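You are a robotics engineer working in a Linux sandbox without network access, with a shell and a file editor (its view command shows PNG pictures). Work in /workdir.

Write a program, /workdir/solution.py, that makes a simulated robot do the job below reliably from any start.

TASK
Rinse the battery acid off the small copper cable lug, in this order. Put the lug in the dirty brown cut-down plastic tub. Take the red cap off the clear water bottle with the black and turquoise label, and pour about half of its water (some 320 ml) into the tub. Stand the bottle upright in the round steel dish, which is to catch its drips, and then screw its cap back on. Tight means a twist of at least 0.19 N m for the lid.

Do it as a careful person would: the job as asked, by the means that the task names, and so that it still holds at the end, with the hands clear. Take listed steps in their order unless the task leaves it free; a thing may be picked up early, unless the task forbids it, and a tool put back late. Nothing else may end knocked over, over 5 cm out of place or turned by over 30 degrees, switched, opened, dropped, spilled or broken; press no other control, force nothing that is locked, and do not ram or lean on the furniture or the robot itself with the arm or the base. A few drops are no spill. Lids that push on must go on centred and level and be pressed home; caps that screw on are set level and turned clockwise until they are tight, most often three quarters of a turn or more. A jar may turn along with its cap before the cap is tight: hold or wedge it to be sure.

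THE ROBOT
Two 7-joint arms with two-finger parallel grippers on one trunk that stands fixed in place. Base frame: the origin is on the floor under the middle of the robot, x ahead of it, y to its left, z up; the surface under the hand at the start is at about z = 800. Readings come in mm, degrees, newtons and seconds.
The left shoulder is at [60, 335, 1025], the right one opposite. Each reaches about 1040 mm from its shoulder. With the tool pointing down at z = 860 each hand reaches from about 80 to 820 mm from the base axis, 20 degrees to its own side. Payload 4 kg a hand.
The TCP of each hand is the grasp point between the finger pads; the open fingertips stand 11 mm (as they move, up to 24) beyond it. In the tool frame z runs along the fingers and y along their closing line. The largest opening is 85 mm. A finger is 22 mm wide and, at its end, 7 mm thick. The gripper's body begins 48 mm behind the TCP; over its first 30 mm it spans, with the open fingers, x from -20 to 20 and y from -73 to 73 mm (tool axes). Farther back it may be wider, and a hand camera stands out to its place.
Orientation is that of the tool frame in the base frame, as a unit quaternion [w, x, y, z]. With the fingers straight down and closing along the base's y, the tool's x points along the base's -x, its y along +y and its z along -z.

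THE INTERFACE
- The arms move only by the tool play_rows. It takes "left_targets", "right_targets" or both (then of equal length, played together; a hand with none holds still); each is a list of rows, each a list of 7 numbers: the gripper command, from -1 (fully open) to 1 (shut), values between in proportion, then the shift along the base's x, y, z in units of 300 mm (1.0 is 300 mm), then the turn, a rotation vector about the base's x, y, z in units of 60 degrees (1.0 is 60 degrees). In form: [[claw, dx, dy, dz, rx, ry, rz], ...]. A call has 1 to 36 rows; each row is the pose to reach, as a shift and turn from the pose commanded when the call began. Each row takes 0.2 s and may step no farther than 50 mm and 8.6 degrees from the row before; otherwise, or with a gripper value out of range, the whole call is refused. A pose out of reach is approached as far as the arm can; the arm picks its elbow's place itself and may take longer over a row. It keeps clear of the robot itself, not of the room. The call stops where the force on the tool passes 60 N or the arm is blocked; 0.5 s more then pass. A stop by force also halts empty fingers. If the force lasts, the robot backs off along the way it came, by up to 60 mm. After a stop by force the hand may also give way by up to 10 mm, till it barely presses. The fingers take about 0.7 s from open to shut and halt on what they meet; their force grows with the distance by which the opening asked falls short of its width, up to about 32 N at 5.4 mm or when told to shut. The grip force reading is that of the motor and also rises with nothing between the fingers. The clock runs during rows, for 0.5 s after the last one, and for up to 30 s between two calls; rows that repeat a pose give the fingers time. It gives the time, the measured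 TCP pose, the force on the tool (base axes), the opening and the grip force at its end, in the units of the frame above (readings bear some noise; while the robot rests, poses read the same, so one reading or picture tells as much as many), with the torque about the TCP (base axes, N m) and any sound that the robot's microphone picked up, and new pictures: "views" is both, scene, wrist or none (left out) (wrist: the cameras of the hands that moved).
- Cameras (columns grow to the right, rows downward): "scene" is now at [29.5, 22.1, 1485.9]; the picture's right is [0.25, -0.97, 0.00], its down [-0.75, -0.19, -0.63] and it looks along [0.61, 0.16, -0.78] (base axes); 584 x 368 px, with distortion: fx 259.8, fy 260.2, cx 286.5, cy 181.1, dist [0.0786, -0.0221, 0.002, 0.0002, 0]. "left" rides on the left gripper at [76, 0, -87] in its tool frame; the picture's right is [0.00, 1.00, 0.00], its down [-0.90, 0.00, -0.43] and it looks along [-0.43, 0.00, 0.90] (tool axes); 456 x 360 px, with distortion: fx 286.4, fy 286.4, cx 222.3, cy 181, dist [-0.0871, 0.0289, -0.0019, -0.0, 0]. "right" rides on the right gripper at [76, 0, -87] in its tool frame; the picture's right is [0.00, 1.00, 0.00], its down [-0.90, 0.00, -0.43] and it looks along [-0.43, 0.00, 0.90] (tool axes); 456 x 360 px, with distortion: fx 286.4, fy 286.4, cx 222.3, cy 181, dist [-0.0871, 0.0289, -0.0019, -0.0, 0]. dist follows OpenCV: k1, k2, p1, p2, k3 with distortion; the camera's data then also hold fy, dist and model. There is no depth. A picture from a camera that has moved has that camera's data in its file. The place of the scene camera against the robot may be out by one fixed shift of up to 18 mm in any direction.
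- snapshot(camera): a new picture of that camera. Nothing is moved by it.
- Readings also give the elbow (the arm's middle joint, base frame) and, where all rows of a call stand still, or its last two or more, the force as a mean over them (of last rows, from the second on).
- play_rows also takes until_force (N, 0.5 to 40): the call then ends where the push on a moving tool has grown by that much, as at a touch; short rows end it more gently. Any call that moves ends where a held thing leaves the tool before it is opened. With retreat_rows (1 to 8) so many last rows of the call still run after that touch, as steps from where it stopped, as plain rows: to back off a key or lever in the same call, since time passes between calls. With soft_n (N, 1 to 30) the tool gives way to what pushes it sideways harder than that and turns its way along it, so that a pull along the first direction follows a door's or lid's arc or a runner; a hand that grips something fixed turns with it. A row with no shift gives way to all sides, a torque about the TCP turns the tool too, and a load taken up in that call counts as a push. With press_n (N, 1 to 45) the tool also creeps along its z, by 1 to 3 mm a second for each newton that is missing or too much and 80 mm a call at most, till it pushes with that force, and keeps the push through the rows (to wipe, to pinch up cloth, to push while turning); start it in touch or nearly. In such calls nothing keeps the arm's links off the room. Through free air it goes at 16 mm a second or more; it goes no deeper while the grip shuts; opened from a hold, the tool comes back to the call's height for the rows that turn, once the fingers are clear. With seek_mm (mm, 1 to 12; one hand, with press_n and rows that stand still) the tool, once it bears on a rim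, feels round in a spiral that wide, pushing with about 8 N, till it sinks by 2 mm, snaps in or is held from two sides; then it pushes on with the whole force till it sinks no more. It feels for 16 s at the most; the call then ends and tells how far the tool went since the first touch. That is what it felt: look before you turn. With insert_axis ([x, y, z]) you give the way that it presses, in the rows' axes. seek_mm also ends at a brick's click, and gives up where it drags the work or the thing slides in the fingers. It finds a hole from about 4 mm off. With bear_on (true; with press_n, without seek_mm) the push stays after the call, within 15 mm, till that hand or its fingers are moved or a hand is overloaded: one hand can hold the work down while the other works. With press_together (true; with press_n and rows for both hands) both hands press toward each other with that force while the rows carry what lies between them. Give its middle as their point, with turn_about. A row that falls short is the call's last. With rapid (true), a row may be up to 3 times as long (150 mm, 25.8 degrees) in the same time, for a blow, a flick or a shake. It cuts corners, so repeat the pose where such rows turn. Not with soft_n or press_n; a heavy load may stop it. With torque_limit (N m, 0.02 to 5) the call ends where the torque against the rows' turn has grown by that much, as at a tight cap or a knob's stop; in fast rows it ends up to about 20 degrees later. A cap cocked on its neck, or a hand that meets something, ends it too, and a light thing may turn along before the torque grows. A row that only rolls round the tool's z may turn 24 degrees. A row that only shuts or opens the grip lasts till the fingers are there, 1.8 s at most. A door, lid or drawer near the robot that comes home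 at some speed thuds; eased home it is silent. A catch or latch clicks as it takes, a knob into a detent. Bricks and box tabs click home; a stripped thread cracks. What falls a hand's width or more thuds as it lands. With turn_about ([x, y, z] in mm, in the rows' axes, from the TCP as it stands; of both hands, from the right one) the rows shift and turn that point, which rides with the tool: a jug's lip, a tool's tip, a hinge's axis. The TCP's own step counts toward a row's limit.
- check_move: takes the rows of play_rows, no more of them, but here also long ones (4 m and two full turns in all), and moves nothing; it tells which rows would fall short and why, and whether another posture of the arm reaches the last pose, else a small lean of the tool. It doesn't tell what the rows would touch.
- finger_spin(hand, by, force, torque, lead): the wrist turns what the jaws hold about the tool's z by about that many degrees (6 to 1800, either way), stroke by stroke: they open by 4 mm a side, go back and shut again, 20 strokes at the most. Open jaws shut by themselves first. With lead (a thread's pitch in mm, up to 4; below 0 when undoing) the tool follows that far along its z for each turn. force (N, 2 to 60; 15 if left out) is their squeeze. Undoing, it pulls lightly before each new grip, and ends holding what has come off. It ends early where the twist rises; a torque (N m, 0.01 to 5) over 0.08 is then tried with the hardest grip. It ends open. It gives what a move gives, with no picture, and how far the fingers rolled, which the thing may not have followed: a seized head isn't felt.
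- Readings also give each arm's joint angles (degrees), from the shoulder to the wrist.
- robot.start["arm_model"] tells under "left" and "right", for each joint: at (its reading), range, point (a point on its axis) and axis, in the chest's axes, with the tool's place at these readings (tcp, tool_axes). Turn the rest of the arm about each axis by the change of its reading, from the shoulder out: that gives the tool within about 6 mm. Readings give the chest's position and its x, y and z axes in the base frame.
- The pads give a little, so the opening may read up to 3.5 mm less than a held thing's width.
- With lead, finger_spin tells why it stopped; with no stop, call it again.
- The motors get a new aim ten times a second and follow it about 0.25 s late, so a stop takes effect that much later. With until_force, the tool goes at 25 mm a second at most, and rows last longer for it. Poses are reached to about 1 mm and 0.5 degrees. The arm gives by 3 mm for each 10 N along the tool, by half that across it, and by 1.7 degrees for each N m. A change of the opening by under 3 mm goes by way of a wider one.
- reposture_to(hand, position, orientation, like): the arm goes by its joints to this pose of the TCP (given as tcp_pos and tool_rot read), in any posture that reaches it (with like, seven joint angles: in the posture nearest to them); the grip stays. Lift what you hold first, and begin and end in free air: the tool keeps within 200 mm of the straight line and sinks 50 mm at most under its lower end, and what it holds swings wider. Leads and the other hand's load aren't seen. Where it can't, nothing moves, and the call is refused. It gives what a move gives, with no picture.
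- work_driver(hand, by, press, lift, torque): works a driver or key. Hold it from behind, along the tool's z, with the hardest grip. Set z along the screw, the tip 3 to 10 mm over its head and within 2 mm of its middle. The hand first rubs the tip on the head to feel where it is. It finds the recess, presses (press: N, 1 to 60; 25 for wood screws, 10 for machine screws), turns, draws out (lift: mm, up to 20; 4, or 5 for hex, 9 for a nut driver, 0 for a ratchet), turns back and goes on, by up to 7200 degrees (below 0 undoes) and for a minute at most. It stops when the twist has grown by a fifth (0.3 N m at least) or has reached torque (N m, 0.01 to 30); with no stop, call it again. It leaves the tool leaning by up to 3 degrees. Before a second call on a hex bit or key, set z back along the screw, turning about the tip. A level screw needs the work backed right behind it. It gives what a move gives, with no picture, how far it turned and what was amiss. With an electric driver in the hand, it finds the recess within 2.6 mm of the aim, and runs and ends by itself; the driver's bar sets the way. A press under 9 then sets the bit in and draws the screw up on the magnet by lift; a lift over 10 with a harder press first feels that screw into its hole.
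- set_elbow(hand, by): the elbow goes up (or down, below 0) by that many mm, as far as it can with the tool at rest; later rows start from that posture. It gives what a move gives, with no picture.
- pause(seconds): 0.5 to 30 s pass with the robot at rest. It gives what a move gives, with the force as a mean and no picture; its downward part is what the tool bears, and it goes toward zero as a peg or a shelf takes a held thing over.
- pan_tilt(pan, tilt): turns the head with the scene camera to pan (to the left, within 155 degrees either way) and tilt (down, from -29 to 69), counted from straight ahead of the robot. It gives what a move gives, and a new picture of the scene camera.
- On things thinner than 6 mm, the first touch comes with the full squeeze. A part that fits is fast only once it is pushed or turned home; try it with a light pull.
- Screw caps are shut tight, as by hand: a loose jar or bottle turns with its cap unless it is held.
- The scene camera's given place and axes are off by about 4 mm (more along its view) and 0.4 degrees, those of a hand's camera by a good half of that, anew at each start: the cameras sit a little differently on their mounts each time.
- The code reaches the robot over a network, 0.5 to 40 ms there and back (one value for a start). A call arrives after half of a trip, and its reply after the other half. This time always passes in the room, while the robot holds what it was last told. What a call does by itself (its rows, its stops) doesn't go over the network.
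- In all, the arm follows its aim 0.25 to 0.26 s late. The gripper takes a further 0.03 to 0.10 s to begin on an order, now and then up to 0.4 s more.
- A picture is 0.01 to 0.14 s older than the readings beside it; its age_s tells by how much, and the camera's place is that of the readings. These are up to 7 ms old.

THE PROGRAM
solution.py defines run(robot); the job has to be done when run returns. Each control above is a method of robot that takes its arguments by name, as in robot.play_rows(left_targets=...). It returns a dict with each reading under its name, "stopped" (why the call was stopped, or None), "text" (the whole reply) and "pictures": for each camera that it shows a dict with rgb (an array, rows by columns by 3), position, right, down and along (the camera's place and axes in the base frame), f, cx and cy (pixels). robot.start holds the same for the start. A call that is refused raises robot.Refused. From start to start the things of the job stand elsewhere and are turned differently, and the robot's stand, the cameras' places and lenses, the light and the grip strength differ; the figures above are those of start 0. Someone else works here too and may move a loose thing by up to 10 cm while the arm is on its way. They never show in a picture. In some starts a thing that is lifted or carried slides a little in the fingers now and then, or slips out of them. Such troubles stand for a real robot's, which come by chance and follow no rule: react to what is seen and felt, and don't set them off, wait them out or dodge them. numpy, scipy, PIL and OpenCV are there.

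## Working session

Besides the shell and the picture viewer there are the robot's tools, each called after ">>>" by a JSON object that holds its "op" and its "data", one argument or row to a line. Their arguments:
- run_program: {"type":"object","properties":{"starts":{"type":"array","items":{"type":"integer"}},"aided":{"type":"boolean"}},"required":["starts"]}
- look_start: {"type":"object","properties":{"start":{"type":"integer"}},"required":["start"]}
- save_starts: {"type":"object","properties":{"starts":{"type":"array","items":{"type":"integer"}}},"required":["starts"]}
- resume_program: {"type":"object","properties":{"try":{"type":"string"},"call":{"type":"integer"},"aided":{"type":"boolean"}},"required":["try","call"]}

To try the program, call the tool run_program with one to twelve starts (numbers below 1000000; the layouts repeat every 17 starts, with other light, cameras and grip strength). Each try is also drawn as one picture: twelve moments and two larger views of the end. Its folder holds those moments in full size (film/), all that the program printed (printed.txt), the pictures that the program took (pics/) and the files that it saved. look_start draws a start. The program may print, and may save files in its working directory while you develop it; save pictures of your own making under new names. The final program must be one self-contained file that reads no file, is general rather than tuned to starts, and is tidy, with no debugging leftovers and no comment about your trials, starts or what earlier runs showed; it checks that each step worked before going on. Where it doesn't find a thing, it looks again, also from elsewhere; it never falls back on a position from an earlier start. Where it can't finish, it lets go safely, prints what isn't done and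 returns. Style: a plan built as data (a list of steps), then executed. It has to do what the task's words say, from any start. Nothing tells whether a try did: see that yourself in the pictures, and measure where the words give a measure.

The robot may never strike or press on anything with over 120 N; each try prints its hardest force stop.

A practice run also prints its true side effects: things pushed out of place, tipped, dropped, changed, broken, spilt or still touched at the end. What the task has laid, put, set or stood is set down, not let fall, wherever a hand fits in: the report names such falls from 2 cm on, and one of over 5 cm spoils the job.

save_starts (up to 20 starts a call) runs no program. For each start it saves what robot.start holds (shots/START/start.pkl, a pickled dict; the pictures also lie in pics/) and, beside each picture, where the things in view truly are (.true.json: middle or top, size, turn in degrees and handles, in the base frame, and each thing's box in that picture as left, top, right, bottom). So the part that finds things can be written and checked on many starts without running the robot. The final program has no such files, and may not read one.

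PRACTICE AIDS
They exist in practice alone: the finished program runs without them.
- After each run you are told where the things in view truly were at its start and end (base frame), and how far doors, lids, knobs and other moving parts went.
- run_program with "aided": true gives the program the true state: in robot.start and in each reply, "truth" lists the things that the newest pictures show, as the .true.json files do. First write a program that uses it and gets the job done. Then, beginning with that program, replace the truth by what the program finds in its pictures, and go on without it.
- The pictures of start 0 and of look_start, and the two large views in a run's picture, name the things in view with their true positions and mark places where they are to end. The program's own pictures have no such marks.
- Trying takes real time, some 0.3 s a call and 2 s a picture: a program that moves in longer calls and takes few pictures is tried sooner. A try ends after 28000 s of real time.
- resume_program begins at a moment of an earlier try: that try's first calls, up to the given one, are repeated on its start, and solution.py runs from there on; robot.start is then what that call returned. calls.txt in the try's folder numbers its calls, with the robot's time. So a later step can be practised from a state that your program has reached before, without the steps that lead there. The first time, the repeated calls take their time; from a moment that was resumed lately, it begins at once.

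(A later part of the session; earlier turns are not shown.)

```bash
cd /workdir && cat src/00_head* src/20_vision*
```

```text
"""Rinse a copper cable lug: put it in the tub, uncap the water bottle, pour half of the water
over it, stand the bottle in the steel dish and screw the cap back on.

The right hand moves the lug and holds the bottle from the side. The left hand works the cap and
lends its camera. It grips the cap at a slant and turns it in strokes about the bottle's axis,
since a hand that points straight down does not reach a bottle that stands far back.

Lengths are in mm, angles in degrees, places in the base frame.
"""
from collections import namedtuple

import cv2
import numpy as np
from scipy import ndimage, signal
from scipy.spatial.transform import Rotation

UP = np.array([0.0, 0.0, 1.0])
SHOULDER = {"left": np.array([60.0, 335.0, 1025.0]), "right": np.array([60.0, -335.0, 1025.0])}

# The bench, the part of it that the arms can work on (x from, x to, y from, y to), and the things.
BENCH = 800.0
WORK_AREA = (230.0, 860.0, -680.0, 760.0)
LUG_LENGTH, LUG_WIDTH = 38.0, 16.0
TUB_RADIUS, TUB_RIM, TUB_FLOOR = 55.0, BENCH + 72.0, BENCH + 7.0
DISH_RADIUS, DISH_RIM, DISH_FLOOR = 75.0, BENCH + 41.0, BENCH + 14.0
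DISH_FLARE = 0.44  # how much its wall leans outward
BOTTLE_RADIUS, BOTTLE_HEIGHT, NECK_RADIUS = 37.0, 243.0, 13.2
RING_RADIUS, RING_HEIGHT = 14.5, 221.0  # the red ring under the cap
CAP_RADIUS, CAP_HEIGHT = 16.3, 22.0
CAP_TOP = BOTTLE_HEIGHT + 3.0  # over the bottle's foot, screwed home

# The hands. Behind the fingers, the hull is made of boxes in the tool frame: x from, x to, half of y, z from, z to.
FULL_OPENING, FINGERTIP = 85.0, 24.0
WRIST, WRIST_RANGE = 310.0, (330.0, 705.0)
HAND_BOXES = ((-20, 20, 58, -80, -25), (45, 100, 30, -115, -65), (-50, 115, 60, -160, -115), (-50, 50, 50, -310, -160))
HAND_HULL = np.array([(x, y, z) for x0, x1, half, z0, z1 in HAND_BOXES for x in np.linspace(x0, x1, 5)
                      for y in np.linspace(-half, half, 5) for z in np.linspace(z0, z1, 4)])
POSTURES = {"from above": [0, 20, 0, 80, 0, 60, 0], "from the side": [30, 55, -35, 100, 10, -40, 30]}
OVERHEAD = BENCH + 300.0
LOOKOUT = {"left": BENCH + 430.0, "right": OVERHEAD}
ASIDE = 130.0  # how far to the left of the right hand's work the left camera watches it

# The grips: how far the fingers lean from straight down, and where the TCP is.
BOTTLE_SLANT, BOTTLE_GRIP = 72.0, 105.0  # over the bottle's foot
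CAP_SLANT, CAP_GRIP = 30.0, 4.0  # over the cap's top
LUG_GAPE, CAP_GAPE = 32.0, 50.0
BOTTLE_SQUEEZE = 28.0  # N; a full grip can crack the open bottle
MOST_SLIDE = 25.0  # of the bottle in the fingers; from there on, the holding hand's camera sees its ring
CARRY = TUB_RIM + BOTTLE_GRIP + MOST_SLIDE + 25.0  # the TCP's height, with the foot over tub and dish
TIP_AZIMUTH, TIP_SLANT = 70.0, -30.0  # of the grip that gives a fallen cap a quarter turn

# The pour, in grams and degrees of the bottle's tilt, and the thread.
DOSE, DOSE_MARGIN, AFTERFLOW = 320.0, 35.0, 22.0
FIRST_TILT, LAST_TILT = 85.0, 100.0
THREAD_LEAD, THREAD_RISE = 0.014, 4.0  # mm a degree; mm from tight to loose
TIGHT = 0.4  # N m


# -------------------------------------------------------------------------------------- vision

UPRIGHT, ON_ITS_SIDE, UPSIDE_DOWN = "upright", "on its side", "upside down"
Find = namedtuple("Find", "place score azimuth lie", defaults=(0.0, UPRIGHT))


class View:
    """A picture with its camera. Colours are logarithms, so that a cast is a mere offset."""

    def __init__(self, picture):
        self.position = np.array(picture["position"], float)
        self.axes = np.array([picture["right"], picture["down"], picture["along"]], float)
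        self.focal = np.array([picture["f"], picture.get("fy", picture["f"])], float)
        self.centre = np.array([picture["cx"], picture["cy"]], float)
        self.lens = np.array(picture.get("dist", np.zeros(5)), float)
        red, green, blue = np.moveaxis(np.log(np.asarray(picture["rgb"], np.float32) + 10), -1, 0)
        self.colours = np.dstack([(red + green + blue) / 3, red - green, green - blue])

    def project(self, points):
        """The pixels of points, and whether they lie in the picture."""
        x, y, depth = np.moveaxis((points - self.position) @ self.axes.T, -1, 0)
        x, y = x / np.maximum(depth, 1), y / np.maximum(depth, 1)
        k1, k2, p1, p2, k3 = self.lens
        square = x * x + y * y
        radial = 1 + square * (k1 + square * (k2 + square * k3))
        u = self.centre[0] + self.focal[0] * (x * radial + 2 * p1 * x * y + p2 * (square + 2 * x * x))
        v = self.centre[1] + self.focal[1] * (y * radial + 2 * p2 * x * y + p1 * (square + 2 * y * y))
        rows, columns = self.colours.shape[:2]
        shown = (depth > 1) & (square < 3) & (u >= 0) & (u <= columns - 1) & (v >= 0) & (v <= rows - 1)
        return u, v, shown

    def sample(self, points):
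        """The colours (light, red, yellow) at a grid of points, and where there are any."""
        u, v, shown = self.project(points)
        u, v = (np.clip(c, -9, 9999).astype(np.float32) for c in (u, v))
        return cv2.remap(self.colours, u, v, cv2.INTER_CUBIC, borderMode=cv2.BORDER_REPLICATE), shown

    def grain(self, place):
        """The size of a pixel at a place."""
        return float(np.linalg.norm(place - self.position) / self.focal[0])

    def slide(self, place, z):
        """The point at height z that lies on the line of sight through a place."""
        ray = place - self.position
        return self.position + ray * (z - self.position[2]) / ray[2]


class Plan:
    """What a view shows of a level area, redrawn as a map with x along its rows."""

    def __init__(self, view, area, z, step):
        self.step, self.corner = step, np.array([area[0], area[2], z], float)
        x, y = np.arange(area[0], area[1], step), np.arange(area[2], area[3], step)
        self.points = np.stack(np.broadcast_arrays(x[:, None], y[None, :], z), -1)
        colours, self.shown = view.sample(self.points)
        self.light, self.red, self.yellow = np.moveaxis(colours, -1, 0)

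    def place(self, cell):
        return self.corner + np.array([cell[0], cell[1], 0.0]) * self.step

    def distance(self, place):
        return np.hypot(self.points[..., 0] - place[0], self.points[..., 1] - place[1])

    def ring_map(self, radius, blur):
        """For each cell, how much of a circle round it runs along edges (1 is all of it)."""
        field, power = 0, 0
        for layer in (self.light, self.red, self.yellow):
            slope = sum(unit * ndimage.gaussian_filter(layer, blur / self.step, order=order)
                        for unit, order in ((1, (1, 0)), (1j, (0, 1)))) * blur / self.step
            field, power = field + slope ** 2, power + np.abs(slope) ** 2
        field = self.shown * field / (power + 0.03 ** 2)
        reach = int((radius + 4 * blur) / self.step)
        ticks = np.arange(-reach, reach + 1) * self.step
        offset = ticks[:, None] + 1j * ticks[None, :]
        band = np.exp(-0.5 * ((np.abs(offset) - radius) / (1.2 * blur)) ** 2)
        kernel = band * np.exp(-2j * np.angle(offset)) / band.sum()
        return signal.fftconvolve(field, kernel, mode="same").real

    def peaks(self, score, spacing, least, most=12):
        """The places and heights of a score map's tops, best first, to a fraction of a cell."""
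        tops = (score == ndimage.maximum_filter(score, int(spacing / self.step) | 1)) & (score > least)
        found = []
        for i, j in np.argwhere(tops[1:-1, 1:-1]) + 1:
            cell = [k + 0.5 * (a - c) / min(a - 2 * b + c, -1e-9)
                    for k, (a, b, c) in ((i, score[i - 1:i + 2, j]), (j, score[i, j - 1:j + 2]))]
            found.append(Find(self.place(cell), float(score[i, j])))
        return best_first(found)[:most]


def best_first(finds):
    return sorted(finds, key=lambda find: -find.score)


def find_rims(view, area, radius, z):
    """Round rims in an area, each with the colours within and without it."""
    grain = view.grain(middle_of(area, z))
    plan = Plan(view, widened(area, radius + 45), z, float(np.clip(0.7 * grain, 1.0, 2.0)))
    layers = np.dstack([plan.light, plan.red, plan.yellow])
    for rim in plan.peaks(plan.ring_map(radius, max(1.3, 0.7 * grain)), radius / 2, 0.2):
        distance = plan.distance(rim.place)
        within = plan.shown & (distance < radius - 5)
        without = plan.shown & (distance > radius + 8) & (distance < radius + 45)
        if inside(area, rim.place) and within.sum() > 100 and without.sum() > 100:
            yield rim, layers[within], layers[without]


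def find_tubs(view, area):
    """A rim with darker, browner colours within than without."""
    found = []
    for rim, within, without in find_rims(view, area, TUB_RADIUS, TUB_RIM):
        light, red, yellow = np.percentile(within - np.median(without, 0), [50, 50, 80], axis=0).diagonal()
        brown = 0.5 * min(-light, 0.4) + 2 * min(yellow, 0.15) - 2 * max(red - 0.12, 0)
        found.append(Find(rim.place, rim.score + brown))
    return best_first(find for find in found if find.score > 0.78)


def find_dishes(view, area):
    """A rim with an even light grey within."""
    found = []
    for rim, within, without in find_rims(view, area, DISH_RADIUS, DISH_RIM):
        light, red, yellow = np.moveaxis(within - np.median(without, 0), -1, 0)
        grey = np.mean((light > -0.1) & (red < 0.02) & (red > -0.25) & (np.abs(yellow - 0.03) < 0.12))
        found.append(Find(rim.place, rim.score + 0.2 * grey + 0.5 * min(np.median(light), 0.2)))
    return best_first(find for find in found if find.score > 0.65)


def find_lugs(view, area, z=BENCH + 4.0):
    """Copper-coloured spots of a lug's size that lie by themselves; the azimuth points to the barrel."""
    grain = view.grain(middle_of(area, z))
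    plan = Plan(view, widened(area, 60), z, float(np.clip(0.6 * grain, 0.6, 1.5)))
    copper = ndimage.gaussian_filter(plan.red + 0.6 * plan.yellow, 1.0 / plan.step)
    coarse = cv2.resize(copper, None, fx=plan.step / 5, fy=plan.step / 5, interpolation=cv2.INTER_AREA)
    copper -= cv2.resize(ndimage.median_filter(coarse, 13), copper.shape[::-1])
    copper *= plan.shown
    rough = ndimage.gaussian_gradient_magnitude(plan.light, 2 / plan.step) / plan.step > 0.025
    found = []
    for spot in plan.peaks(ndimage.gaussian_filter(copper, 6 / plan.step), 30, 0.05, 60):
        if not inside(area, spot.place):
            continue
        i, j = ((spot.place - plan.corner)[:2] / plan.step).astype(int)
        reach = int(45 / plan.step)
        window = np.s_[i - reach:i + reach + 1, j - reach:j + reach + 1]
        points, patch = plan.points[window], copper[window]
        distance = np.linalg.norm(points - spot.place, axis=-1)
        strength = np.percentile(patch[distance < 12], 90)
        blobs, _ = ndimage.label(ndimage.binary_dilation(patch > 0.45 * strength, iterations=2))
        blob = np.isin(blobs, blobs[distance < 7]) & (patch > 0.45 * strength)
        if blob.sum() < 12 or not plan.shown[window][distance < 30].all():
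            continue
        cloud = points[blob]
        directions = np.linalg.eigh(np.cov(cloud[:, :2].T))[1]
        spread = cloud[:, :2] @ directions
        low, high = np.percentile(spread, [1, 99], axis=0)
        width, length = high - low
        across, along = (spread - (low + high) / 2).T
        barrel = directions[:, 1] * (1 if np.mean(along * across ** 2) < 0 else -1)
        misfit = ((length - LUG_LENGTH) / 9) ** 2 + ((width - LUG_WIDTH) / (4 + grain)) ** 2
        ground = ~blob & (distance > 24) & (distance < 44)
        clutter = np.mean(np.abs(patch[ground]) > 0.15) + np.mean(rough[window][ground])
        redness = np.median(plan.red[window][blob]) - np.median(plan.red[window][~blob])
        yellowness = np.median(plan.yellow[window][blob]) - np.median(plan.yellow[window][~blob])
        hue = np.degrees(np.arctan2(yellowness, redness))
        score = min(strength, 0.42) / 0.42 - 0.2 * misfit - clutter - ((hue - 36) / 20) ** 2
        found.append(Find(at_height(directions @ (low + high) / 2, z), score, bearing((0, 0), barrel)))
    return best_first(find for find in found if find.score > 0.1)


def shows_copper(view, place, reach):
    """Whether a lug's worth of something redder and lighter than its ground lies near a place."""
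    plan = Plan(view, around(place, reach), place[2], 0.8)
    near = plan.shown & (plan.distance(place) < reach)
    copper = ndimage.gaussian_filter(plan.red + 0.3 * plan.light, 1.0)
    area = np.sum(near & (copper > np.median(copper[near]) + 0.15)) * plan.step ** 2
    return area > 150


def find_caps(view, area, top):
    """Bright red patches with the outline of an upright cap whose top is at the given height."""
    z = top - CAP_HEIGHT / 2

    def redness(plan):
        return plan.shown * np.clip((plan.red + np.minimum(plan.yellow, 0) - 0.55) / 0.45, 0, 1)

    rough = Plan(view, widened(area, 20), z, 2.0)
    found = []
    for spot in rough.peaks(ndimage.gaussian_filter(redness(rough), 5), 24, 0.3, 20):
        plan = Plan(view, around(spot.place, 70), z, max(0.4, 0.4 * view.grain(spot.place)))
        circle = [spot.place + CAP_RADIUS * heading(a) for a in range(0, 360, 10)]
        outline = np.array([view.slide(p + rise * UP, z) - spot.place
                            for p in circle for rise in (-CAP_HEIGHT / 2 + 1, CAP_HEIGHT / 2 - 1)])
        reach = int((np.abs(outline).max() + 8) / plan.step)
        corners = np.round((outline[:, 1::-1] / plan.step + reach) * 16).astype(np.int32)
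        body = cv2.fillConvexPoly(np.zeros((2 * reach + 1,) * 2, np.uint8), cv2.convexHull(corners), 1, shift=4)
        depth = (ndimage.distance_transform_edt(body) - ndimage.distance_transform_edt(1 - body)) * plan.step
        within, without = np.exp(-np.abs(depth) / 6) * (depth > 0), np.exp(depth / 3) * (depth < 0)
        kernel = within / within.sum() - without / without.sum()
        found += plan.peaks(signal.correlate(redness(plan), kernel, "same", "fft"), 24, 0.2, 1)
    return best_first(Find(at_height(find.place, top), find.score)
                      for find in found if find.score > 0.4 and inside(area, find.place))


def find_bottles(view, area):
    """Caps at a standing bottle's height with the label's turquoise band under them."""
    found = []
    for cap in find_caps(view, area, BENCH + CAP_TOP):
        facing = bearing(cap.place, view.position)
        band = np.array([[at_height(cap.place + BOTTLE_RADIUS * heading(facing + a), BENCH + rise)
                          for a in range(-70, 71, 5)] for rise in range(95, 150, 2)])
        colours, shown = view.sample(band)
        turquoise = np.mean(shown & (colours[..., 1] < -0.25))
        if turquoise > 0.02:
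            found.append(Find(cap.place, cap.score + min(turquoise, 0.2)))
    return best_first(found)


def find_cap_tops(view, area, top):
    """Caps seen from close above, placed by the round edge of their tops."""
    found = []
    for cap in find_caps(view, area, top):
        plan = Plan(view, around(cap.place, 30), top, 0.3)
        edge = np.max([plan.ring_map(CAP_RADIUS + more, 0.5) for more in (-1, -0.5, 0, 0.5)], axis=0)
        found += plan.peaks(edge * (plan.distance(cap.place) < 8), 10, 0.45, 1)
    return best_first(found)


def is_hollow(view, place):
    """Whether a cap on the bench shows a dark wall within its bright rim."""
    middle = at_height(view.slide(place, BENCH + CAP_HEIGHT / 2), BENCH + CAP_HEIGHT)
    rings = np.array([[middle + radius * heading(a) for a in range(0, 360, 10)] for radius in np.arange(16.5, 8, -0.5)])
    light, red, yellow = np.moveaxis(view.sample(rings)[0], -1, 0)
    glow = light + (2 * red + yellow) / 3
    dip = np.percentile(np.max(np.maximum.accumulate(glow) - glow, axis=0), 70)
    return dip > 0.55


def find_loose_caps(view, area):
    """Red spots of a cap's size on the bench, and how they lie; the azimuth is a lying one's axis."""
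    z = BENCH + 14
    plan = Plan(view, widened(area, 50), z, min(0.6 * view.grain(middle_of(area, z)), 1.5))
    if not plan.shown.any():
        return []
    red = ndimage.gaussian_filter(plan.red + np.minimum(plan.yellow, 0), 1.0)
    red = plan.shown * (red - np.median(red[plan.shown]))
    blobs, _ = ndimage.label(ndimage.binary_fill_holes(red > 0.27))
    sizes = np.bincount(blobs.ravel()) * plan.step ** 2
    found = []
    for number in np.flatnonzero((sizes > 600) & (sizes < 4000)):
        cloud = plan.points[blobs == number]
        place = cloud.mean(0)
        slope = apart(place, view.position) / (view.position[2] - z)
        expected = np.pi * CAP_RADIUS ** 2 + 2 * CAP_RADIUS * CAP_HEIGHT * slope + 60 + 130 * view.grain(place)
        spreads, directions = np.linalg.eigh(np.cov(cloud[:, :2].T))
        oblong = np.sqrt(spreads[1] / spreads[0])
        score = (min(np.percentile(red[blobs == number], 80), 0.8)
                 - abs(np.log(sizes[number] / expected)) - max(oblong - 1.5 - 0.3 * slope, 0))
        if score > 0.5 and inside(area, place):
            lie = ON_ITS_SIDE if oblong > 1.24 else UPSIDE_DOWN if is_hollow(view, place) else UPRIGHT
            found.append(Find(place, score, bearing((0, 0), directions[:, 0]), lie))
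    return best_first(found)


def find_necks(view, area, foot):
    """Open bottles from above, by the thin red ring that stays on the neck."""
    plan = Plan(view, widened(area, 25), foot + RING_HEIGHT + 1, 0.5)
    lines = plan.shown * np.clip(ndimage.white_tophat(ndimage.gaussian_filter(plan.red, 1.0), 15) / 0.25, 0, 1)
    ticks = np.arange(-25, 25.1, plan.step)
    off = np.hypot(ticks[:, None], ticks[None, :]) - RING_RADIUS
    band, flanks = np.exp(-0.5 * (off / 1.2) ** 2), np.exp(-0.5 * ((np.abs(off) - 6) / 1.5) ** 2)
    score = signal.fftconvolve(lines, band / band.sum() - flanks / flanks.sum(), mode="same")
    return [Find(at_height(find.place, foot + BOTTLE_HEIGHT), find.score)
            for find in plan.peaks(score, 20, 0.33) if inside(area, find.place)]


def ring_rise(view, pose):
    """How far along the held bottle its neck's red ring is from the TCP, if it shows."""
    upright = pose.frame @ tool_frame(0, BOTTLE_SLANT).T
    facing = bearing((0, 0), (view.position - pose.position) @ upright)
    rises = np.arange(50.0, 135.0, 0.5)
    arcs = np.array([[RING_RADIUS * heading(facing + a) + rise * UP for a in range(-20, 21, 4)] for rise in rises])
    colours, shown = view.sample(pose.position + arcs @ upright.T)
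    line = ndimage.white_tophat(np.median(colours[..., 1] * shown, axis=1), 25)
    return rises[line > 0.7 * line.max()].mean() if line.max() > 0.55 else None


def clutter(view, place, reach=60):
    """The share of the ground near a place that does not show as bare bench."""
    plan = Plan(view, around(place, 3 * reach), BENCH, 2.0)
    if not plan.shown.any():
        return 1.0
    tinted = sum(np.abs(ndimage.gaussian_filter(layer, 1) - np.median(layer[plan.shown]))
                 for layer in (plan.red, plan.yellow)) > 0.2
    edged = ndimage.gaussian_gradient_magnitude(plan.light, 1) > 0.12
    return float(np.mean((tinted | edged | ~plan.shown)[plan.distance(place) < reach]))


# How a thing is found, the room that the hands leave it, and the openings at which it is held.
Thing = namedtuple("Thing", "name finder radius top widths")
LUG = Thing("lug", find_lugs, LUG_LENGTH / 2, BENCH + 10, (5, 20))
TUB = Thing("tub", find_tubs, TUB_RADIUS, TUB_RIM, None)
DISH = Thing("dish", find_dishes, DISH_RADIUS, DISH_RIM, None)
BOTTLE = Thing("bottle", find_bottles, BOTTLE_RADIUS + 12, DISH_FLOOR + CAP_TOP, (60, 78))
CAP = Thing("cap", find_loose_caps, CAP_RADIUS, BENCH + CAP_HEIGHT, (19, 39))
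```

```bash
cd /workdir && cat src/10_geom* src/30_hand*
```

```text
# ------------------------------------------------------------------------------------ geometry

def turn(axis, degrees):
    """The rotation matrix of a turn about a unit axis."""
    return Rotation.from_rotvec(np.asarray(axis, float) * degrees, degrees=True).as_matrix()


def turn_between(start, end):
    """The rotation vector, in degrees, that takes one orientation to another."""
    return Rotation.from_matrix(end @ start.T).as_rotvec(degrees=True)


def heading(azimuth):
    return np.array([np.cos(np.radians(azimuth)), np.sin(np.radians(azimuth)), 0.0])


def bearing(start, end):
    return float(np.degrees(np.arctan2(end[1] - start[1], end[0] - start[0])))


def askew(azimuth, other):
    """The least turn, within 90 degrees, that lays a line of one azimuth along another."""
    return (other - azimuth + 90) % 180 - 90


def apart(a, b):
    """The distance of two places as seen from above."""
    return float(np.hypot(a[0] - b[0], a[1] - b[1]))


def at_height(place, z):
    return np.array([place[0], place[1], z], float)


def around(place, reach):
    return (place[0] - reach, place[0] + reach, place[1] - reach, place[1] + reach)


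def widened(area, margin):
    return (area[0] - margin, area[1] + margin, area[2] - margin, area[3] + margin)


def middle_of(area, z):
    return np.array([np.mean(area[:2]), np.mean(area[2:]), z])


def inside(area, place):
    return area[0] <= place[0] <= area[1] and area[2] <= place[1] <= area[3]


def tool_frame(azimuth, slant):
    """Fingers that lean from straight down toward the azimuth; they close level, camera on top."""
    return turn(UP, azimuth) @ turn([0, 1, 0], -slant) @ np.diag([1.0, -1.0, -1.0])


# --------------------------------------------------------------------------------------- hands

Pose = namedtuple("Pose", "position frame")


class Trouble(Exception):
    """Something did not go as planned; another try may mend it."""


def between(start, end, share):
    twist = Rotation.from_rotvec(turn_between(start.frame, end.frame) * share, degrees=True)
    return Pose(start.position + (end.position - start.position) * share, twist.as_matrix() @ start.frame)


def shifted(pose, shift):
    return Pose(pose.position + shift, pose.frame)


def raised(pose, z):
    return Pose(at_height(pose.position, z), pose.frame)


def drawn_back(pose, length):
    return shifted(pose, -length * pose.frame[:, 2])


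class Hand:
    """An arm with its gripper and camera; `aim` is the pose that it was last told to take."""

    def __init__(self, cell, side):
        self.cell, self.side, self.shoulder = cell, side, SHOULDER[side]
        self.aim, self.claw = self.pose, -1.0
        self.load = None
        self.posture = None
        self.blocked = []  # grips on the way to which it met something
        self.camera_shift = np.zeros(3)

    def read(self, name):
        return np.array(self.cell.readings[f"{self.side}_{name}"], float)

    @property
    def pose(self):
        w, x, y, z = self.read("tool_rot")
        return Pose(self.read("tcp_pos"), Rotation.from_quat([x, y, z, w]).as_matrix())

    def reaches(self, pose):
        return WRIST_RANGE[0] <= np.linalg.norm(drawn_back(pose, WRIST).position - self.shoulder) <= WRIST_RANGE[1]

    def clearance(self, pose, spared=()):
        """How far the hand, at a pose, keeps from the bottle and from the walls of the tub and the dish."""
        gape = float(self.read("opening")) / 2
        fingers = [(x, y, z) for x in (-11, 0, 11) for y in (-gape - 8, -gape, gape, gape + 8) for z in range(-26, 23, 8)]
        hull = pose.position + np.vstack([HAND_HULL, fingers]) @ pose.frame.T
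        gaps = [np.inf]
        for thing in {TUB, DISH, BOTTLE}.intersection(self.cell.places).difference(spared):
            across = np.linalg.norm((hull - self.cell.places[thing])[:, :2], axis=1) - thing.radius
            above = hull[:, 2] - thing.top
            if thing is DISH:
                across = np.abs(across - DISH_FLARE * np.minimum(above, 0))
            gaps.append(np.maximum(across, above).min())
        return min(gaps)

    def look(self):
        view = View(self.cell.call("snapshot", camera=self.side)["pictures"][self.side])
        view.position += self.pose.frame @ self.camera_shift
        return view

    def weigh(self, seconds):
        """The grams that the hand bears."""
        self.cell.call("pause", seconds=seconds)
        self.check_load()
        return float(-self.read("mean force")[2] / 0.00981)

    def check_load(self, stopped=None):
        met_nothing = self.read("opening") < (1 - self.claw) / 2 * FULL_OPENING + 2.5
        if self.load and (met_nothing or "left the tool" in (stopped or "")):
            lost, self.load = self.load, None
            self.cell.places[lost] = self.pose.position
            raise Trouble(f"the {lost.name} slipped out of the fingers")

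    def play(self, poses, **guards):
        """Goes through poses, and tells whether one of the guards of play_rows ended that early."""
        for first in range(0, len(poses), 36):
            part = poses[first:first + 36]
            rows = np.array([[self.claw, *(pose.position - self.aim.position) / 300,
                              *turn_between(self.aim.frame, pose.frame) / 60] for pose in part])
            stopped = self.cell.call("play_rows", **{f"{self.side}_targets": rows.tolist()}, **guards)["stopped"]
            missed = np.linalg.norm(self.pose.position - part[-1].position)
            self.aim = self.pose if stopped or missed > 5 else part[-1]
            self.check_load(stopped)
            if stopped and guards:
                return True
            if stopped or (missed > 15 and not guards):
                raise Trouble(f"the {self.side} hand did not get there: {stopped or 'it fell short'}")
        return False

    def path(self, goal, mm, degrees, eased=False):
        """The rows of a straight way, with steps no longer than those given."""
        steps = max(np.linalg.norm(goal.position - self.aim.position) / mm,
                    np.linalg.norm(turn_between(self.aim.frame, goal.frame)) / degrees, 1)
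        shares = np.linspace(0, 1, int(np.ceil(steps * (1.5 if eased else 1))) + 1)[1:]
        return [between(self.aim, goal, s * s * (3 - 2 * s) if eased else s) for s in shares]

    def move(self, goal, pace=None):
        pace = pace or (0.6 if self.load else 1.0)
        if not (np.allclose(goal.position, self.aim.position) and np.allclose(goal.frame, self.aim.frame)):
            self.play(self.path(goal, 45 * pace, 8 * pace, eased=True))

    def trim(self, goal, pace=None):
        """Moves, and then takes out most of what the reading is still off by."""
        self.move(goal, pace)
        error = goal.position - self.pose.position
        if np.linalg.norm(error) > 1:
            self.move(shifted(self.aim, 0.6 * error))

    def feel(self, goal, newtons=4):
        """Moves slowly, and tells whether a touch ended the move."""
        return self.play(self.path(goal, 4, 2), until_force=newtons)

    def reposture(self, posture, goal):
        x, y, z, w = Rotation.from_matrix(goal.frame).as_quat().tolist()
        stopped = self.cell.call("reposture_to", hand=self.side, position=goal.position.tolist(),
                                 orientation=[w, x, y, z], like=POSTURES[posture])["stopped"]
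        self.aim, self.posture = self.pose, None if stopped else posture
        if stopped:
            raise Trouble(f"the {self.side} arm did not change its posture: {stopped}")

    def open(self, width):
        self.load, self.claw = None, 1 - 2 * width / FULL_OPENING
        self.play([self.aim])

    def grasp(self, thing, width=0.0):
        """Shuts the fingers toward a width, and checks by opening and force what they hold."""
        before = float(self.read("opening"))
        self.open(width)
        after = float(self.read("opening"))
        if not thing.widths[0] <= after <= thing.widths[1] or self.read("grasp_force") < 3:
            self.open(before)
            raise Trouble(f"the fingers shut to {after:.0f} mm without holding the {thing.name}")
        self.load = thing
        self.cell.taken.add(thing)

    def squeeze(self, thing, newtons):
        """Grasps with about the given force, which grows as the asked width falls short of the thing's."""
        width = thing.widths[1] - 10.5
        self.open(thing.widths[1])
        for _ in range(3):
            self.grasp(thing, width)
            lacking = newtons - float(self.read("grasp_force"))
            if lacking < 4:
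                break
            width -= max(3.2, lacking / 3.3)


class Cell:
    """The robot, and what is known of the things and of the job so far."""

    def __init__(self, robot):
        self.robot, self.readings = robot, dict(robot.start)
        self.left, self.right = Hand(self, "left"), Hand(self, "right")
        self.places, self.taken = {}, set()  # where things were last seen or left; those ever grasped
        self.bare_places = []  # where the cap may be set down
        self.home = None  # the grip at which the bottle was lifted
        self.slide = 0.0  # how far the bottle is known to have sunk in the fingers
        self.full_weight, self.tilt = None, FIRST_TILT
        self.capped, self.turned = True, 0.0

    @property
    def ground(self):
        """The height of what the bottle stands on."""
        bottle, dish = self.places.get(BOTTLE), self.places.get(DISH)
        return DISH_FLOOR if bottle is not None and dish is not None and apart(bottle, dish) < 45 else BENCH

    def call(self, control, **arguments):
        try:
            reply = getattr(self.robot, control)(**arguments)
        except self.robot.Refused as refusal:
            raise Trouble(f"{control} was refused: {refusal}") from refusal
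        self.readings.update(reply)
        return reply


# ---------------------------------------------------------------------------- looking for things

def rest_pose(hand):
    side = np.sign(hand.shoulder[1])
    return Pose(np.array([400.0, 500.0 * side, LOOKOUT[hand.side]]), tool_frame(25 * side, CAP_SLANT))


def within_reach(hand, pose):
    """The pose, drawn toward the shoulder if it lies too far out."""
    while not hand.reaches(pose) and apart(pose.position, hand.shoulder) > 500:
        pose = shifted(pose, -10 * heading(bearing(hand.shoulder, pose.position)))
    return pose


def rise(hand, z=OVERHEAD):
    """Goes up, by default to where the hand passes over everything on the bench."""
    if hand.aim.position[2] < z - 3:
        hand.move(within_reach(hand, raised(hand.aim, z)))


def unwind(hand):
    """Brings an arm that works from above back into its posture, if its rolling joints have wound far."""
    if np.abs(hand.read("joint angles")[[0, 2, 4]]).max() > 100:
        rise(hand, OVERHEAD + 50)
        frame = tool_frame(bearing(hand.shoulder, hand.aim.position), CAP_SLANT)
        hand.reposture("from above", Pose(hand.aim.position, frame))


def travel(hand, goal):
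    """Goes straight to a pose where that way is clear, else over the top of everything."""
    unwind(hand)
    if min(hand.clearance(pose) for pose in hand.path(goal, 15, 10)) < 8:
        rise(hand)
        hand.move(within_reach(hand, raised(goal, max(goal.position[2], OVERHEAD))))
    hand.move(goal)


def lookout(hand, place, aside):
    """A pose from which the hand's camera looks down at a place, `aside` to the left of it."""
    azimuth = bearing(hand.shoulder, place)
    spot = at_height(place, LOOKOUT[hand.side]) - 95 * heading(azimuth) + aside * heading(azimuth + 90)
    return within_reach(hand, Pose(spot, tool_frame(bearing(hand.shoulder, spot), CAP_SLANT)))


def guesses(cell, hand, thing):
    """Where to look: where the thing was, where the head sees its like, then all over the bench."""
    if thing in cell.places:
        yield cell.places[thing]
    hand.move(rest_pose(hand))
    for pan in (25, -20):
        view = View(cell.call("pan_tilt", pan=pan, tilt=52)["pictures"]["scene"])
        yield from (find.place for find in thing.finder(view, WORK_AREA)[:2])
    side = np.sign(hand.shoulder[1])
    for y in (220, 0, 440, -220, 660, -440):
        yield from (np.array([x, y * side, BENCH]) for x in (680, 430))


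def spot(cell, hand, thing, guess, reach, finder=None):
    """Looks for a thing near a guess, from where the hand is, and notes its place."""
    finds = (finder or thing.finder)(hand.look(), around(guess, reach))
    if not finds:
        return None
    find = max(finds, key=lambda find: find.score - apart(find.place, guess) / 1000)
    cell.places[thing] = find.place
    return find


def rim_is_at(hand, thing, place, leeway):
    """Whether the rim of the tub or the dish shows at a place, though it be half hidden."""
    rims = find_rims(hand.look(), around(place, leeway), thing.radius, thing.top)
    return any(rim.score > 0.28 for rim, _, _ in rims)


def locate(cell, hand, thing, aside=0.0, finder=None):
    """Finds a thing with a hand's camera, wherever it is."""
    rise(hand)
    unwind(hand)
    for guess in guesses(cell, hand, thing):
        hand.move(lookout(hand, guess, aside))
        find = spot(cell, hand, thing, guess, 150, finder)
        if find:
            return find
    raise Trouble(f"the {thing.name} is nowhere to be seen")


def close_in(cell, hand, thing, find, hover):
    """Brings the hand to the pose `hover(find)` close over a thing, till that is seen to stay put."""
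    for _ in range(4):
        travel(hand, hover(find))
        guess, find = find.place, spot(cell, hand, thing, find.place, 110)
        if find and apart(find.place, guess) < 10:
            return find
        find = find or locate(cell, hand, thing)
    raise Trouble(f"the {thing.name} does not stay where it is seen")


def alike(grip, other):
    return np.linalg.norm(grip.position - other.position) < 30 and abs(grip.frame[:, 1] @ other.frame[:, 1]) > 0.9


def first_fit(hand, poses, spared=()):
    """The first of some poses that the hand reaches with room to spare, or else with any room at all."""
    poses = [pose for pose in poses if hand.reaches(pose) and not any(alike(pose, grip) for grip in hand.blocked)]
    for room in (6, 1):
        for pose in poses:
            if min(hand.clearance(drawn_back(pose, back), spared) for back in (0, 30)) > room:
                return pose
    raise Trouble(f"the {hand.side} hand has no room or reach to work there")
```

```bash
cd /workdir && sed -n 1,330p src/40_steps.py
```

```text
# ---------------------------------------------------------------------------------- the survey

def survey(cell):
    view = View(cell.robot.start["pictures"]["scene"])
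    for thing in (LUG, TUB, BOTTLE, DISH):
        for find in thing.finder(view, WORK_AREA)[:1]:
            cell.places.setdefault(thing, find.place)
    for hand in (cell.left, cell.right):
        if hand.posture is None:
            hand.reposture("from above", raised(rest_pose(hand), LOOKOUT["left"]))
    for hand, things in ((cell.left, (BOTTLE, DISH)), (cell.right, (LUG, TUB))):
        for thing in things:
            if thing not in cell.places:
                locate(cell, hand, thing, finder=bottle_finder(cell) if thing is BOTTLE else None)
                hand.move(rest_pose(hand))
    view = cell.left.look()
    cell.bare_places = sorted((np.array([x, y, BENCH]) for y in range(400, 721, 40) for x in (510, 480, 540)),
                              key=lambda place: max(clutter(view, place), 0.03))


def all_are_found(cell):
    return all(thing in cell.places for thing in (LUG, TUB, BOTTLE, DISH))


# ------------------------------------------------------------------------------------- the lug

def fingertips_at(place, azimuth, slant):
    frame = tool_frame(azimuth, slant)
    return Pose(place - FINGERTIP * frame[:, 2] + 11 * abs(np.sin(np.radians(slant))) * UP, frame)


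def lug_grip(cell, lug):
    """Fingertips on the bench astride the lug's barrel, as upright as reach and neighbours allow."""
    hand = cell.right
    ahead = bearing(hand.shoulder, lug.place)
    off = askew(ahead, lug.azimuth)
    azimuths = [ahead + off] + [ahead + off - 180 * np.sign(off)] * bool(abs(off) > 40)
    barrel = at_height(lug.place + 7 * heading(lug.azimuth), BENCH)
    return first_fit(hand, [fingertips_at(barrel, azimuth + more, slant)
                            for slant in (0, 15, -15, 30) for more in (0, 20, -20) for azimuth in azimuths])


def pick_up_lug(cell):
    hand = cell.right
    rise(hand)
    hand.open(LUG_GAPE)
    locate(cell, hand, TUB)
    lug = close_in(cell, hand, LUG, locate(cell, hand, LUG), lambda lug: shifted(lug_grip(cell, lug), 58 * UP))
    grip = lug_grip(cell, lug)
    travel(hand, shifted(grip, 20 * UP))
    hand.feel(shifted(grip, -3 * UP), 3)
    hand.grasp(LUG)
    hand.move(shifted(hand.aim, 98 * UP), 0.5)


def over_tub(cell, rise_by):
    """The right hand with its fingertips so far over the middle of the tub's floor."""
    tub = at_height(cell.places[TUB], TUB_FLOOR)
    ahead = bearing(cell.right.shoulder, tub)
    poses = [fingertips_at(tub, ahead + off, slant) for slant in (0, 15) for off in (0, -30, 30, -60, 60, -90, 90)]
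    return shifted(first_fit(cell.right, poses, spared=[TUB]), rise_by * UP)


def put_lug_in_tub(cell):
    hand = cell.right
    if hand.load is not LUG:
        if LUG in cell.taken and lug_is_in_tub(cell):
            return
        pick_up_lug(cell)
    close_in(cell, hand, TUB, Find(cell.places[TUB], 0), lambda _: over_tub(cell, 92))
    hand.move(over_tub(cell, 75))
    hand.feel(over_tub(cell, 0))
    down = hand.pose.position[2] < over_tub(cell, 12).position[2]
    if down:
        hand.open(float(hand.read("opening")) + 7)  # any wider, and the knuckles wedge in the tub
    hand.move(over_tub(cell, 92), 0.4)
    if not down:
        raise Trouble("the hand met something over the tub's floor")


def lug_is_in_tub(cell):
    hand = cell.right
    rise(hand, TUB_RIM + 90)
    hand.open(LUG_GAPE)
    tub = close_in(cell, hand, TUB, Find(cell.places[TUB], 0), lambda _: over_tub(cell, 132))
    return shows_copper(hand.look(), at_height(tub.place, TUB_FLOOR + 4), TUB_RADIUS - 8)


# --------------------------------------------------------------------------- holding the bottle

def bottle_finder(cell):
    """What shows of the standing bottle from above: its cap, or else its neck."""
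    if cell.capped:
        return lambda view, area: find_cap_tops(view, area, cell.ground + CAP_TOP)
    return lambda view, area: find_necks(view, area, cell.ground)


def watch(cell, place):
    """Brings the left camera to where it sees what the right hand does at a place."""
    rise(cell.left)
    cell.left.move(lookout(cell.left, place, ASIDE))


def cap_pose(cell, place, z, off=0.0):
    """The left hand on a cap's axis, turned `off` from the line that runs out from its shoulder."""
    return Pose(at_height(place, z), tool_frame(bearing(cell.left.shoulder, place) + off, CAP_SLANT))


def stroke_span(cell, place, z):
    """How far the left hand can swing round a cap to either side."""
    for span in (50, 40, 30, 20):
        if cell.left.reaches(cap_pose(cell, place, z, span)):
            return span
    raise Trouble("the cap is out of the left hand's reach")


def centre_on_bottle(cell):
    """Looks at the bottle's top from two sides, which gives its place and the error of the camera's own."""
    hand, finder, z = cell.left, bottle_finder(cell), cell.ground + CAP_TOP + 64
    place, frames, seen = locate(cell, hand, BOTTLE, finder=finder).place, [], []
    span = stroke_span(cell, place, z)
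    for off in (span, -span):
        hand.move(cap_pose(cell, place, z, off))
        if not spot(cell, hand, BOTTLE, place, 25, finder):
            raise Trouble("the bottle is not where it was")
        frames.append(hand.pose.frame)
        seen.append(cell.places[BOTTLE])
    shift = np.linalg.lstsq((frames[0] - frames[1])[:2], (seen[1] - seen[0])[:2], rcond=0.1)[0]
    if np.linalg.norm(hand.camera_shift + shift) > 10:
        raise Trouble("the bottle is not where it was")
    hand.camera_shift += shift
    cell.places[BOTTLE] = seen[1] + frames[1] @ shift


def bottle_grip(cell, place, ground, azimuth, lead_in):
    """The right hand's side grip on a bottle, from as near to the given azimuth as is in reach."""
    for off in (0, 10, -10, 20, -20, 30, -30, 40, -40):
        grip = Pose(at_height(place, ground + BOTTLE_GRIP), tool_frame(azimuth + off, BOTTLE_SLANT))
        if all(cell.right.reaches(pose) for pose in (grip, raised(grip, CARRY), drawn_back(grip, lead_in))):
            return grip
    raise Trouble("the bottle is out of the right hand's reach")


def withdraw_right(cell, y=-280.0):
    """Lets go of the standing bottle and waits well to the right of it, ready for a side grip."""
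    hand, bottle = cell.right, cell.places[BOTTLE]
    hand.open(FULL_OPENING)
    if hand.posture == "from the side":
        hand.move(drawn_back(hand.aim, max(115 - apart(hand.aim.position, bottle), 0)), 0.4)
    rise(hand)
    waiting = Pose(np.array([450.0, min(y, bottle[1] - 330), OVERHEAD]), tool_frame(90, BOTTLE_SLANT))
    if hand.posture == "from the side":
        hand.move(waiting)
    else:
        hand.move(Pose(waiting.position, hand.aim.frame))
        hand.reposture("from the side", waiting)


def approach_bottle(cell):
    """Brings the right hand's open fingers round the bottle, while the left camera watches it stay put."""
    left, right = cell.left, cell.right
    set_cap_aside(cell)
    rise(left)
    withdraw_right(cell)
    left.open(FULL_OPENING)
    centre_on_bottle(cell)
    place = cell.places[BOTTLE]
    grip = bottle_grip(cell, place, cell.ground, 70, lead_in=170)
    for way_left in (170, 110, 65):
        right.trim(drawn_back(grip, way_left), 1.0 if way_left > 100 else 0.5)
        if not spot(cell, left, BOTTLE, place, 5, bottle_finder(cell)):
            raise Trouble("the bottle is not where it was")
    right.move(grip, 0.5)


def hold_bottle(cell):
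    left, right = cell.left, cell.right
    if np.linalg.norm(at_height(cell.places[BOTTLE], cell.ground + BOTTLE_GRIP) - right.aim.position) < 5:
        watch(cell, cell.places[BOTTLE])
    else:
        approach_bottle(cell)
    if spot(cell, left, BOTTLE, right.aim.position, 25, bottle_finder(cell)):
        right.trim(Pose(at_height(cell.places[BOTTLE], cell.ground + BOTTLE_GRIP), right.aim.frame), 0.5)
        right.squeeze(BOTTLE, BOTTLE_SQUEEZE)
        cell.slide = 0.0
    if not (bottle_is_held(cell) and spot(cell, left, BOTTLE, right.pose.position, 8, bottle_finder(cell))):
        withdraw_right(cell)
        raise Trouble("the bottle does not stand in the middle of the grip")


def bottle_is_held(cell):
    return cell.right.load is BOTTLE


# ------------------------------------------------------------------------- carrying the bottle

def gauge_slide(cell, hand):
    """Reads off a hand's camera how far the bottle has sunk in the fingers."""
    ring = ring_rise(hand.look(), cell.right.pose)
    if ring is not None:
        cell.slide = max(RING_HEIGHT - BOTTLE_GRIP - ring, 0.0)


def carry_bottle(cell, goal):
    """Takes the upright bottle to over a pose, high enough to pass the tub and the dish."""
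    hand = cell.right
    for pose in (hand.aim, goal):
        hand.move(raised(pose, CARRY + max(cell.slide - MOST_SLIDE, 0)), 0.6)
    gauge_slide(cell, hand)


def lower_bottle(cell, grip):
    """Lowers the bottle till its foot touches twice at one height, and checks that this is the ground's."""
    hand, touches = cell.right, [np.inf]
    hand.move(shifted(grip, (max(cell.slide, MOST_SLIDE) + 35) * UP), 0.5)
    while hand.feel(shifted(grip, -15 * UP), 3.5):
        touches.append(hand.pose.position[2] - grip.position[2])
        if touches[-2] - touches[-1] < 3:
            gauge_slide(cell, hand)
            if touches[-1] < max(cell.slide, MOST_SLIDE) + 10:
                return
            break
    raise Trouble("the bottle's foot did not come down where it should")


def release_bottle(cell, grip):
    cell.right.open(FULL_OPENING)
    cell.places[BOTTLE] = grip.position
    cell.right.move(grip, 0.5)


def bottle_is_in_the_air(cell):
    return bottle_is_held(cell) and BOTTLE not in cell.places


def put_bottle_back(cell):
    if bottle_is_in_the_air(cell):
        rise(cell.left, LOOKOUT["left"])
        carry_bottle(cell, cell.home)
        lower_bottle(cell, cell.home)
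        release_bottle(cell, cell.home)


def lift_bottle(cell):
    right = cell.right
    if bottle_is_in_the_air(cell):
        put_bottle_back(cell)
        hold_bottle(cell)
    watch(cell, cell.places[TUB])
    cell.home = raised(right.aim, cell.ground + BOTTLE_GRIP)
    del cell.places[BOTTLE]
    right.move(shifted(right.aim, 25 * UP), 0.2)
    right.move(raised(right.aim, CARRY), 0.4)


def bottle_hangs_well(cell):
    if not bottle_is_in_the_air(cell):
        return False
    gauge_slide(cell, cell.right)
    return cell.slide < MOST_SLIDE


# ------------------------------------------------------------------------------- taking the cap

def unscrew_cap(cell):
    hand, place, z = cell.left, cell.places[BOTTLE], cell.ground + CAP_TOP + CAP_GRIP
    if CAP in cell.taken and cap_is_off(cell):
        return
    span = stroke_span(cell, place, z)
    hand.open(CAP_GAPE)
    hand.move(cap_pose(cell, place, z + 25, -span))
    for turned in range(0, 900, 2 * span):
        hand.trim(cap_pose(cell, place, z + min(THREAD_LEAD * turned, THREAD_RISE), -span))
        hand.grasp(CAP)
        end = cap_pose(cell, place, z + min(THREAD_LEAD * (turned + 2 * span), THREAD_RISE), span)
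        hand.play(hand.path(end, 4, 7))
        if turned + 2 * span >= 280:
            if not hand.feel(shifted(end, 22 * UP)):
                hand.move(shifted(end, 45 * UP))
                cell.capped, cell.turned = False, 0.0
                return
            hand.move(end)
        hand.open(CAP_GAPE)
    raise Trouble("the cap does not come off")


def cap_is_off(cell):
    """Whether the hand has lifted the cap away or, if it has lost it, the bare neck shows."""
    hand, place = cell.left, cell.places.get(BOTTLE)
    if hand.load is not CAP and place is not None:
        hand.open(CAP_GAPE)
        hand.move(cap_pose(cell, place, cell.ground + CAP_TOP + 64))
        cell.capped = not find_necks(hand.look(), around(place, 10), cell.ground)
    return not cell.capped


# ------------------------------------------------------------------------------------ the pour

def pour_pose(cell, azimuth, tilt):
    """The right hand's pose, with the bottle rolled about the azimuth and its lip over the tub."""
    tub, way, frame = cell.places[TUB], heading(azimuth - 90), tool_frame(azimuth, BOTTLE_SLANT)
    if tilt == 0:
        return Pose(at_height(tub - 140 * way, CARRY), frame)
    roll = turn(heading(azimuth), tilt)
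    foot_below_lip = BOTTLE_HEIGHT * np.cos(np.radians(tilt)) + 23 * np.sin(np.radians(tilt))
    lip = at_height(tub - 12 * way, max(TUB_RIM + 40, BENCH + 50 + foot_below_lip))
    return Pose(lip - roll @ ((BOTTLE_HEIGHT - BOTTLE_GRIP - cell.slide) * UP + 13 * way), roll @ frame)


def pour_azimuth(cell):
    for azimuth in (70, 80, 60, 90, 50, 100, 110, 120, 130):
        if all(cell.right.reaches(pour_pose(cell, azimuth, tilt)) for tilt in (0, 60, 90)):
            return azimuth
    raise Trouble("the tub is out of the right hand's reach")


def tilt_through(cell, azimuth, start, end, step):
    tilts = np.linspace(start, end, int(np.ceil(abs(end - start) / step)) + 1)[1:]
    cell.right.play([pour_pose(cell, azimuth, tilt) for tilt in tilts])


def dose(cell, azimuth):
    """Tilts on by small steps, weighing the bottle after each, till enough has run out."""
    tilt_through(cell, azimuth, 60, cell.tilt - 8, 2)
    tilt_through(cell, azimuth, cell.tilt - 8, cell.tilt, 0.7)
    while cell.tilt < LAST_TILT:
        missing = DOSE - AFTERFLOW - (cell.full_weight - cell.right.weigh(2))
        if missing < 0:
```

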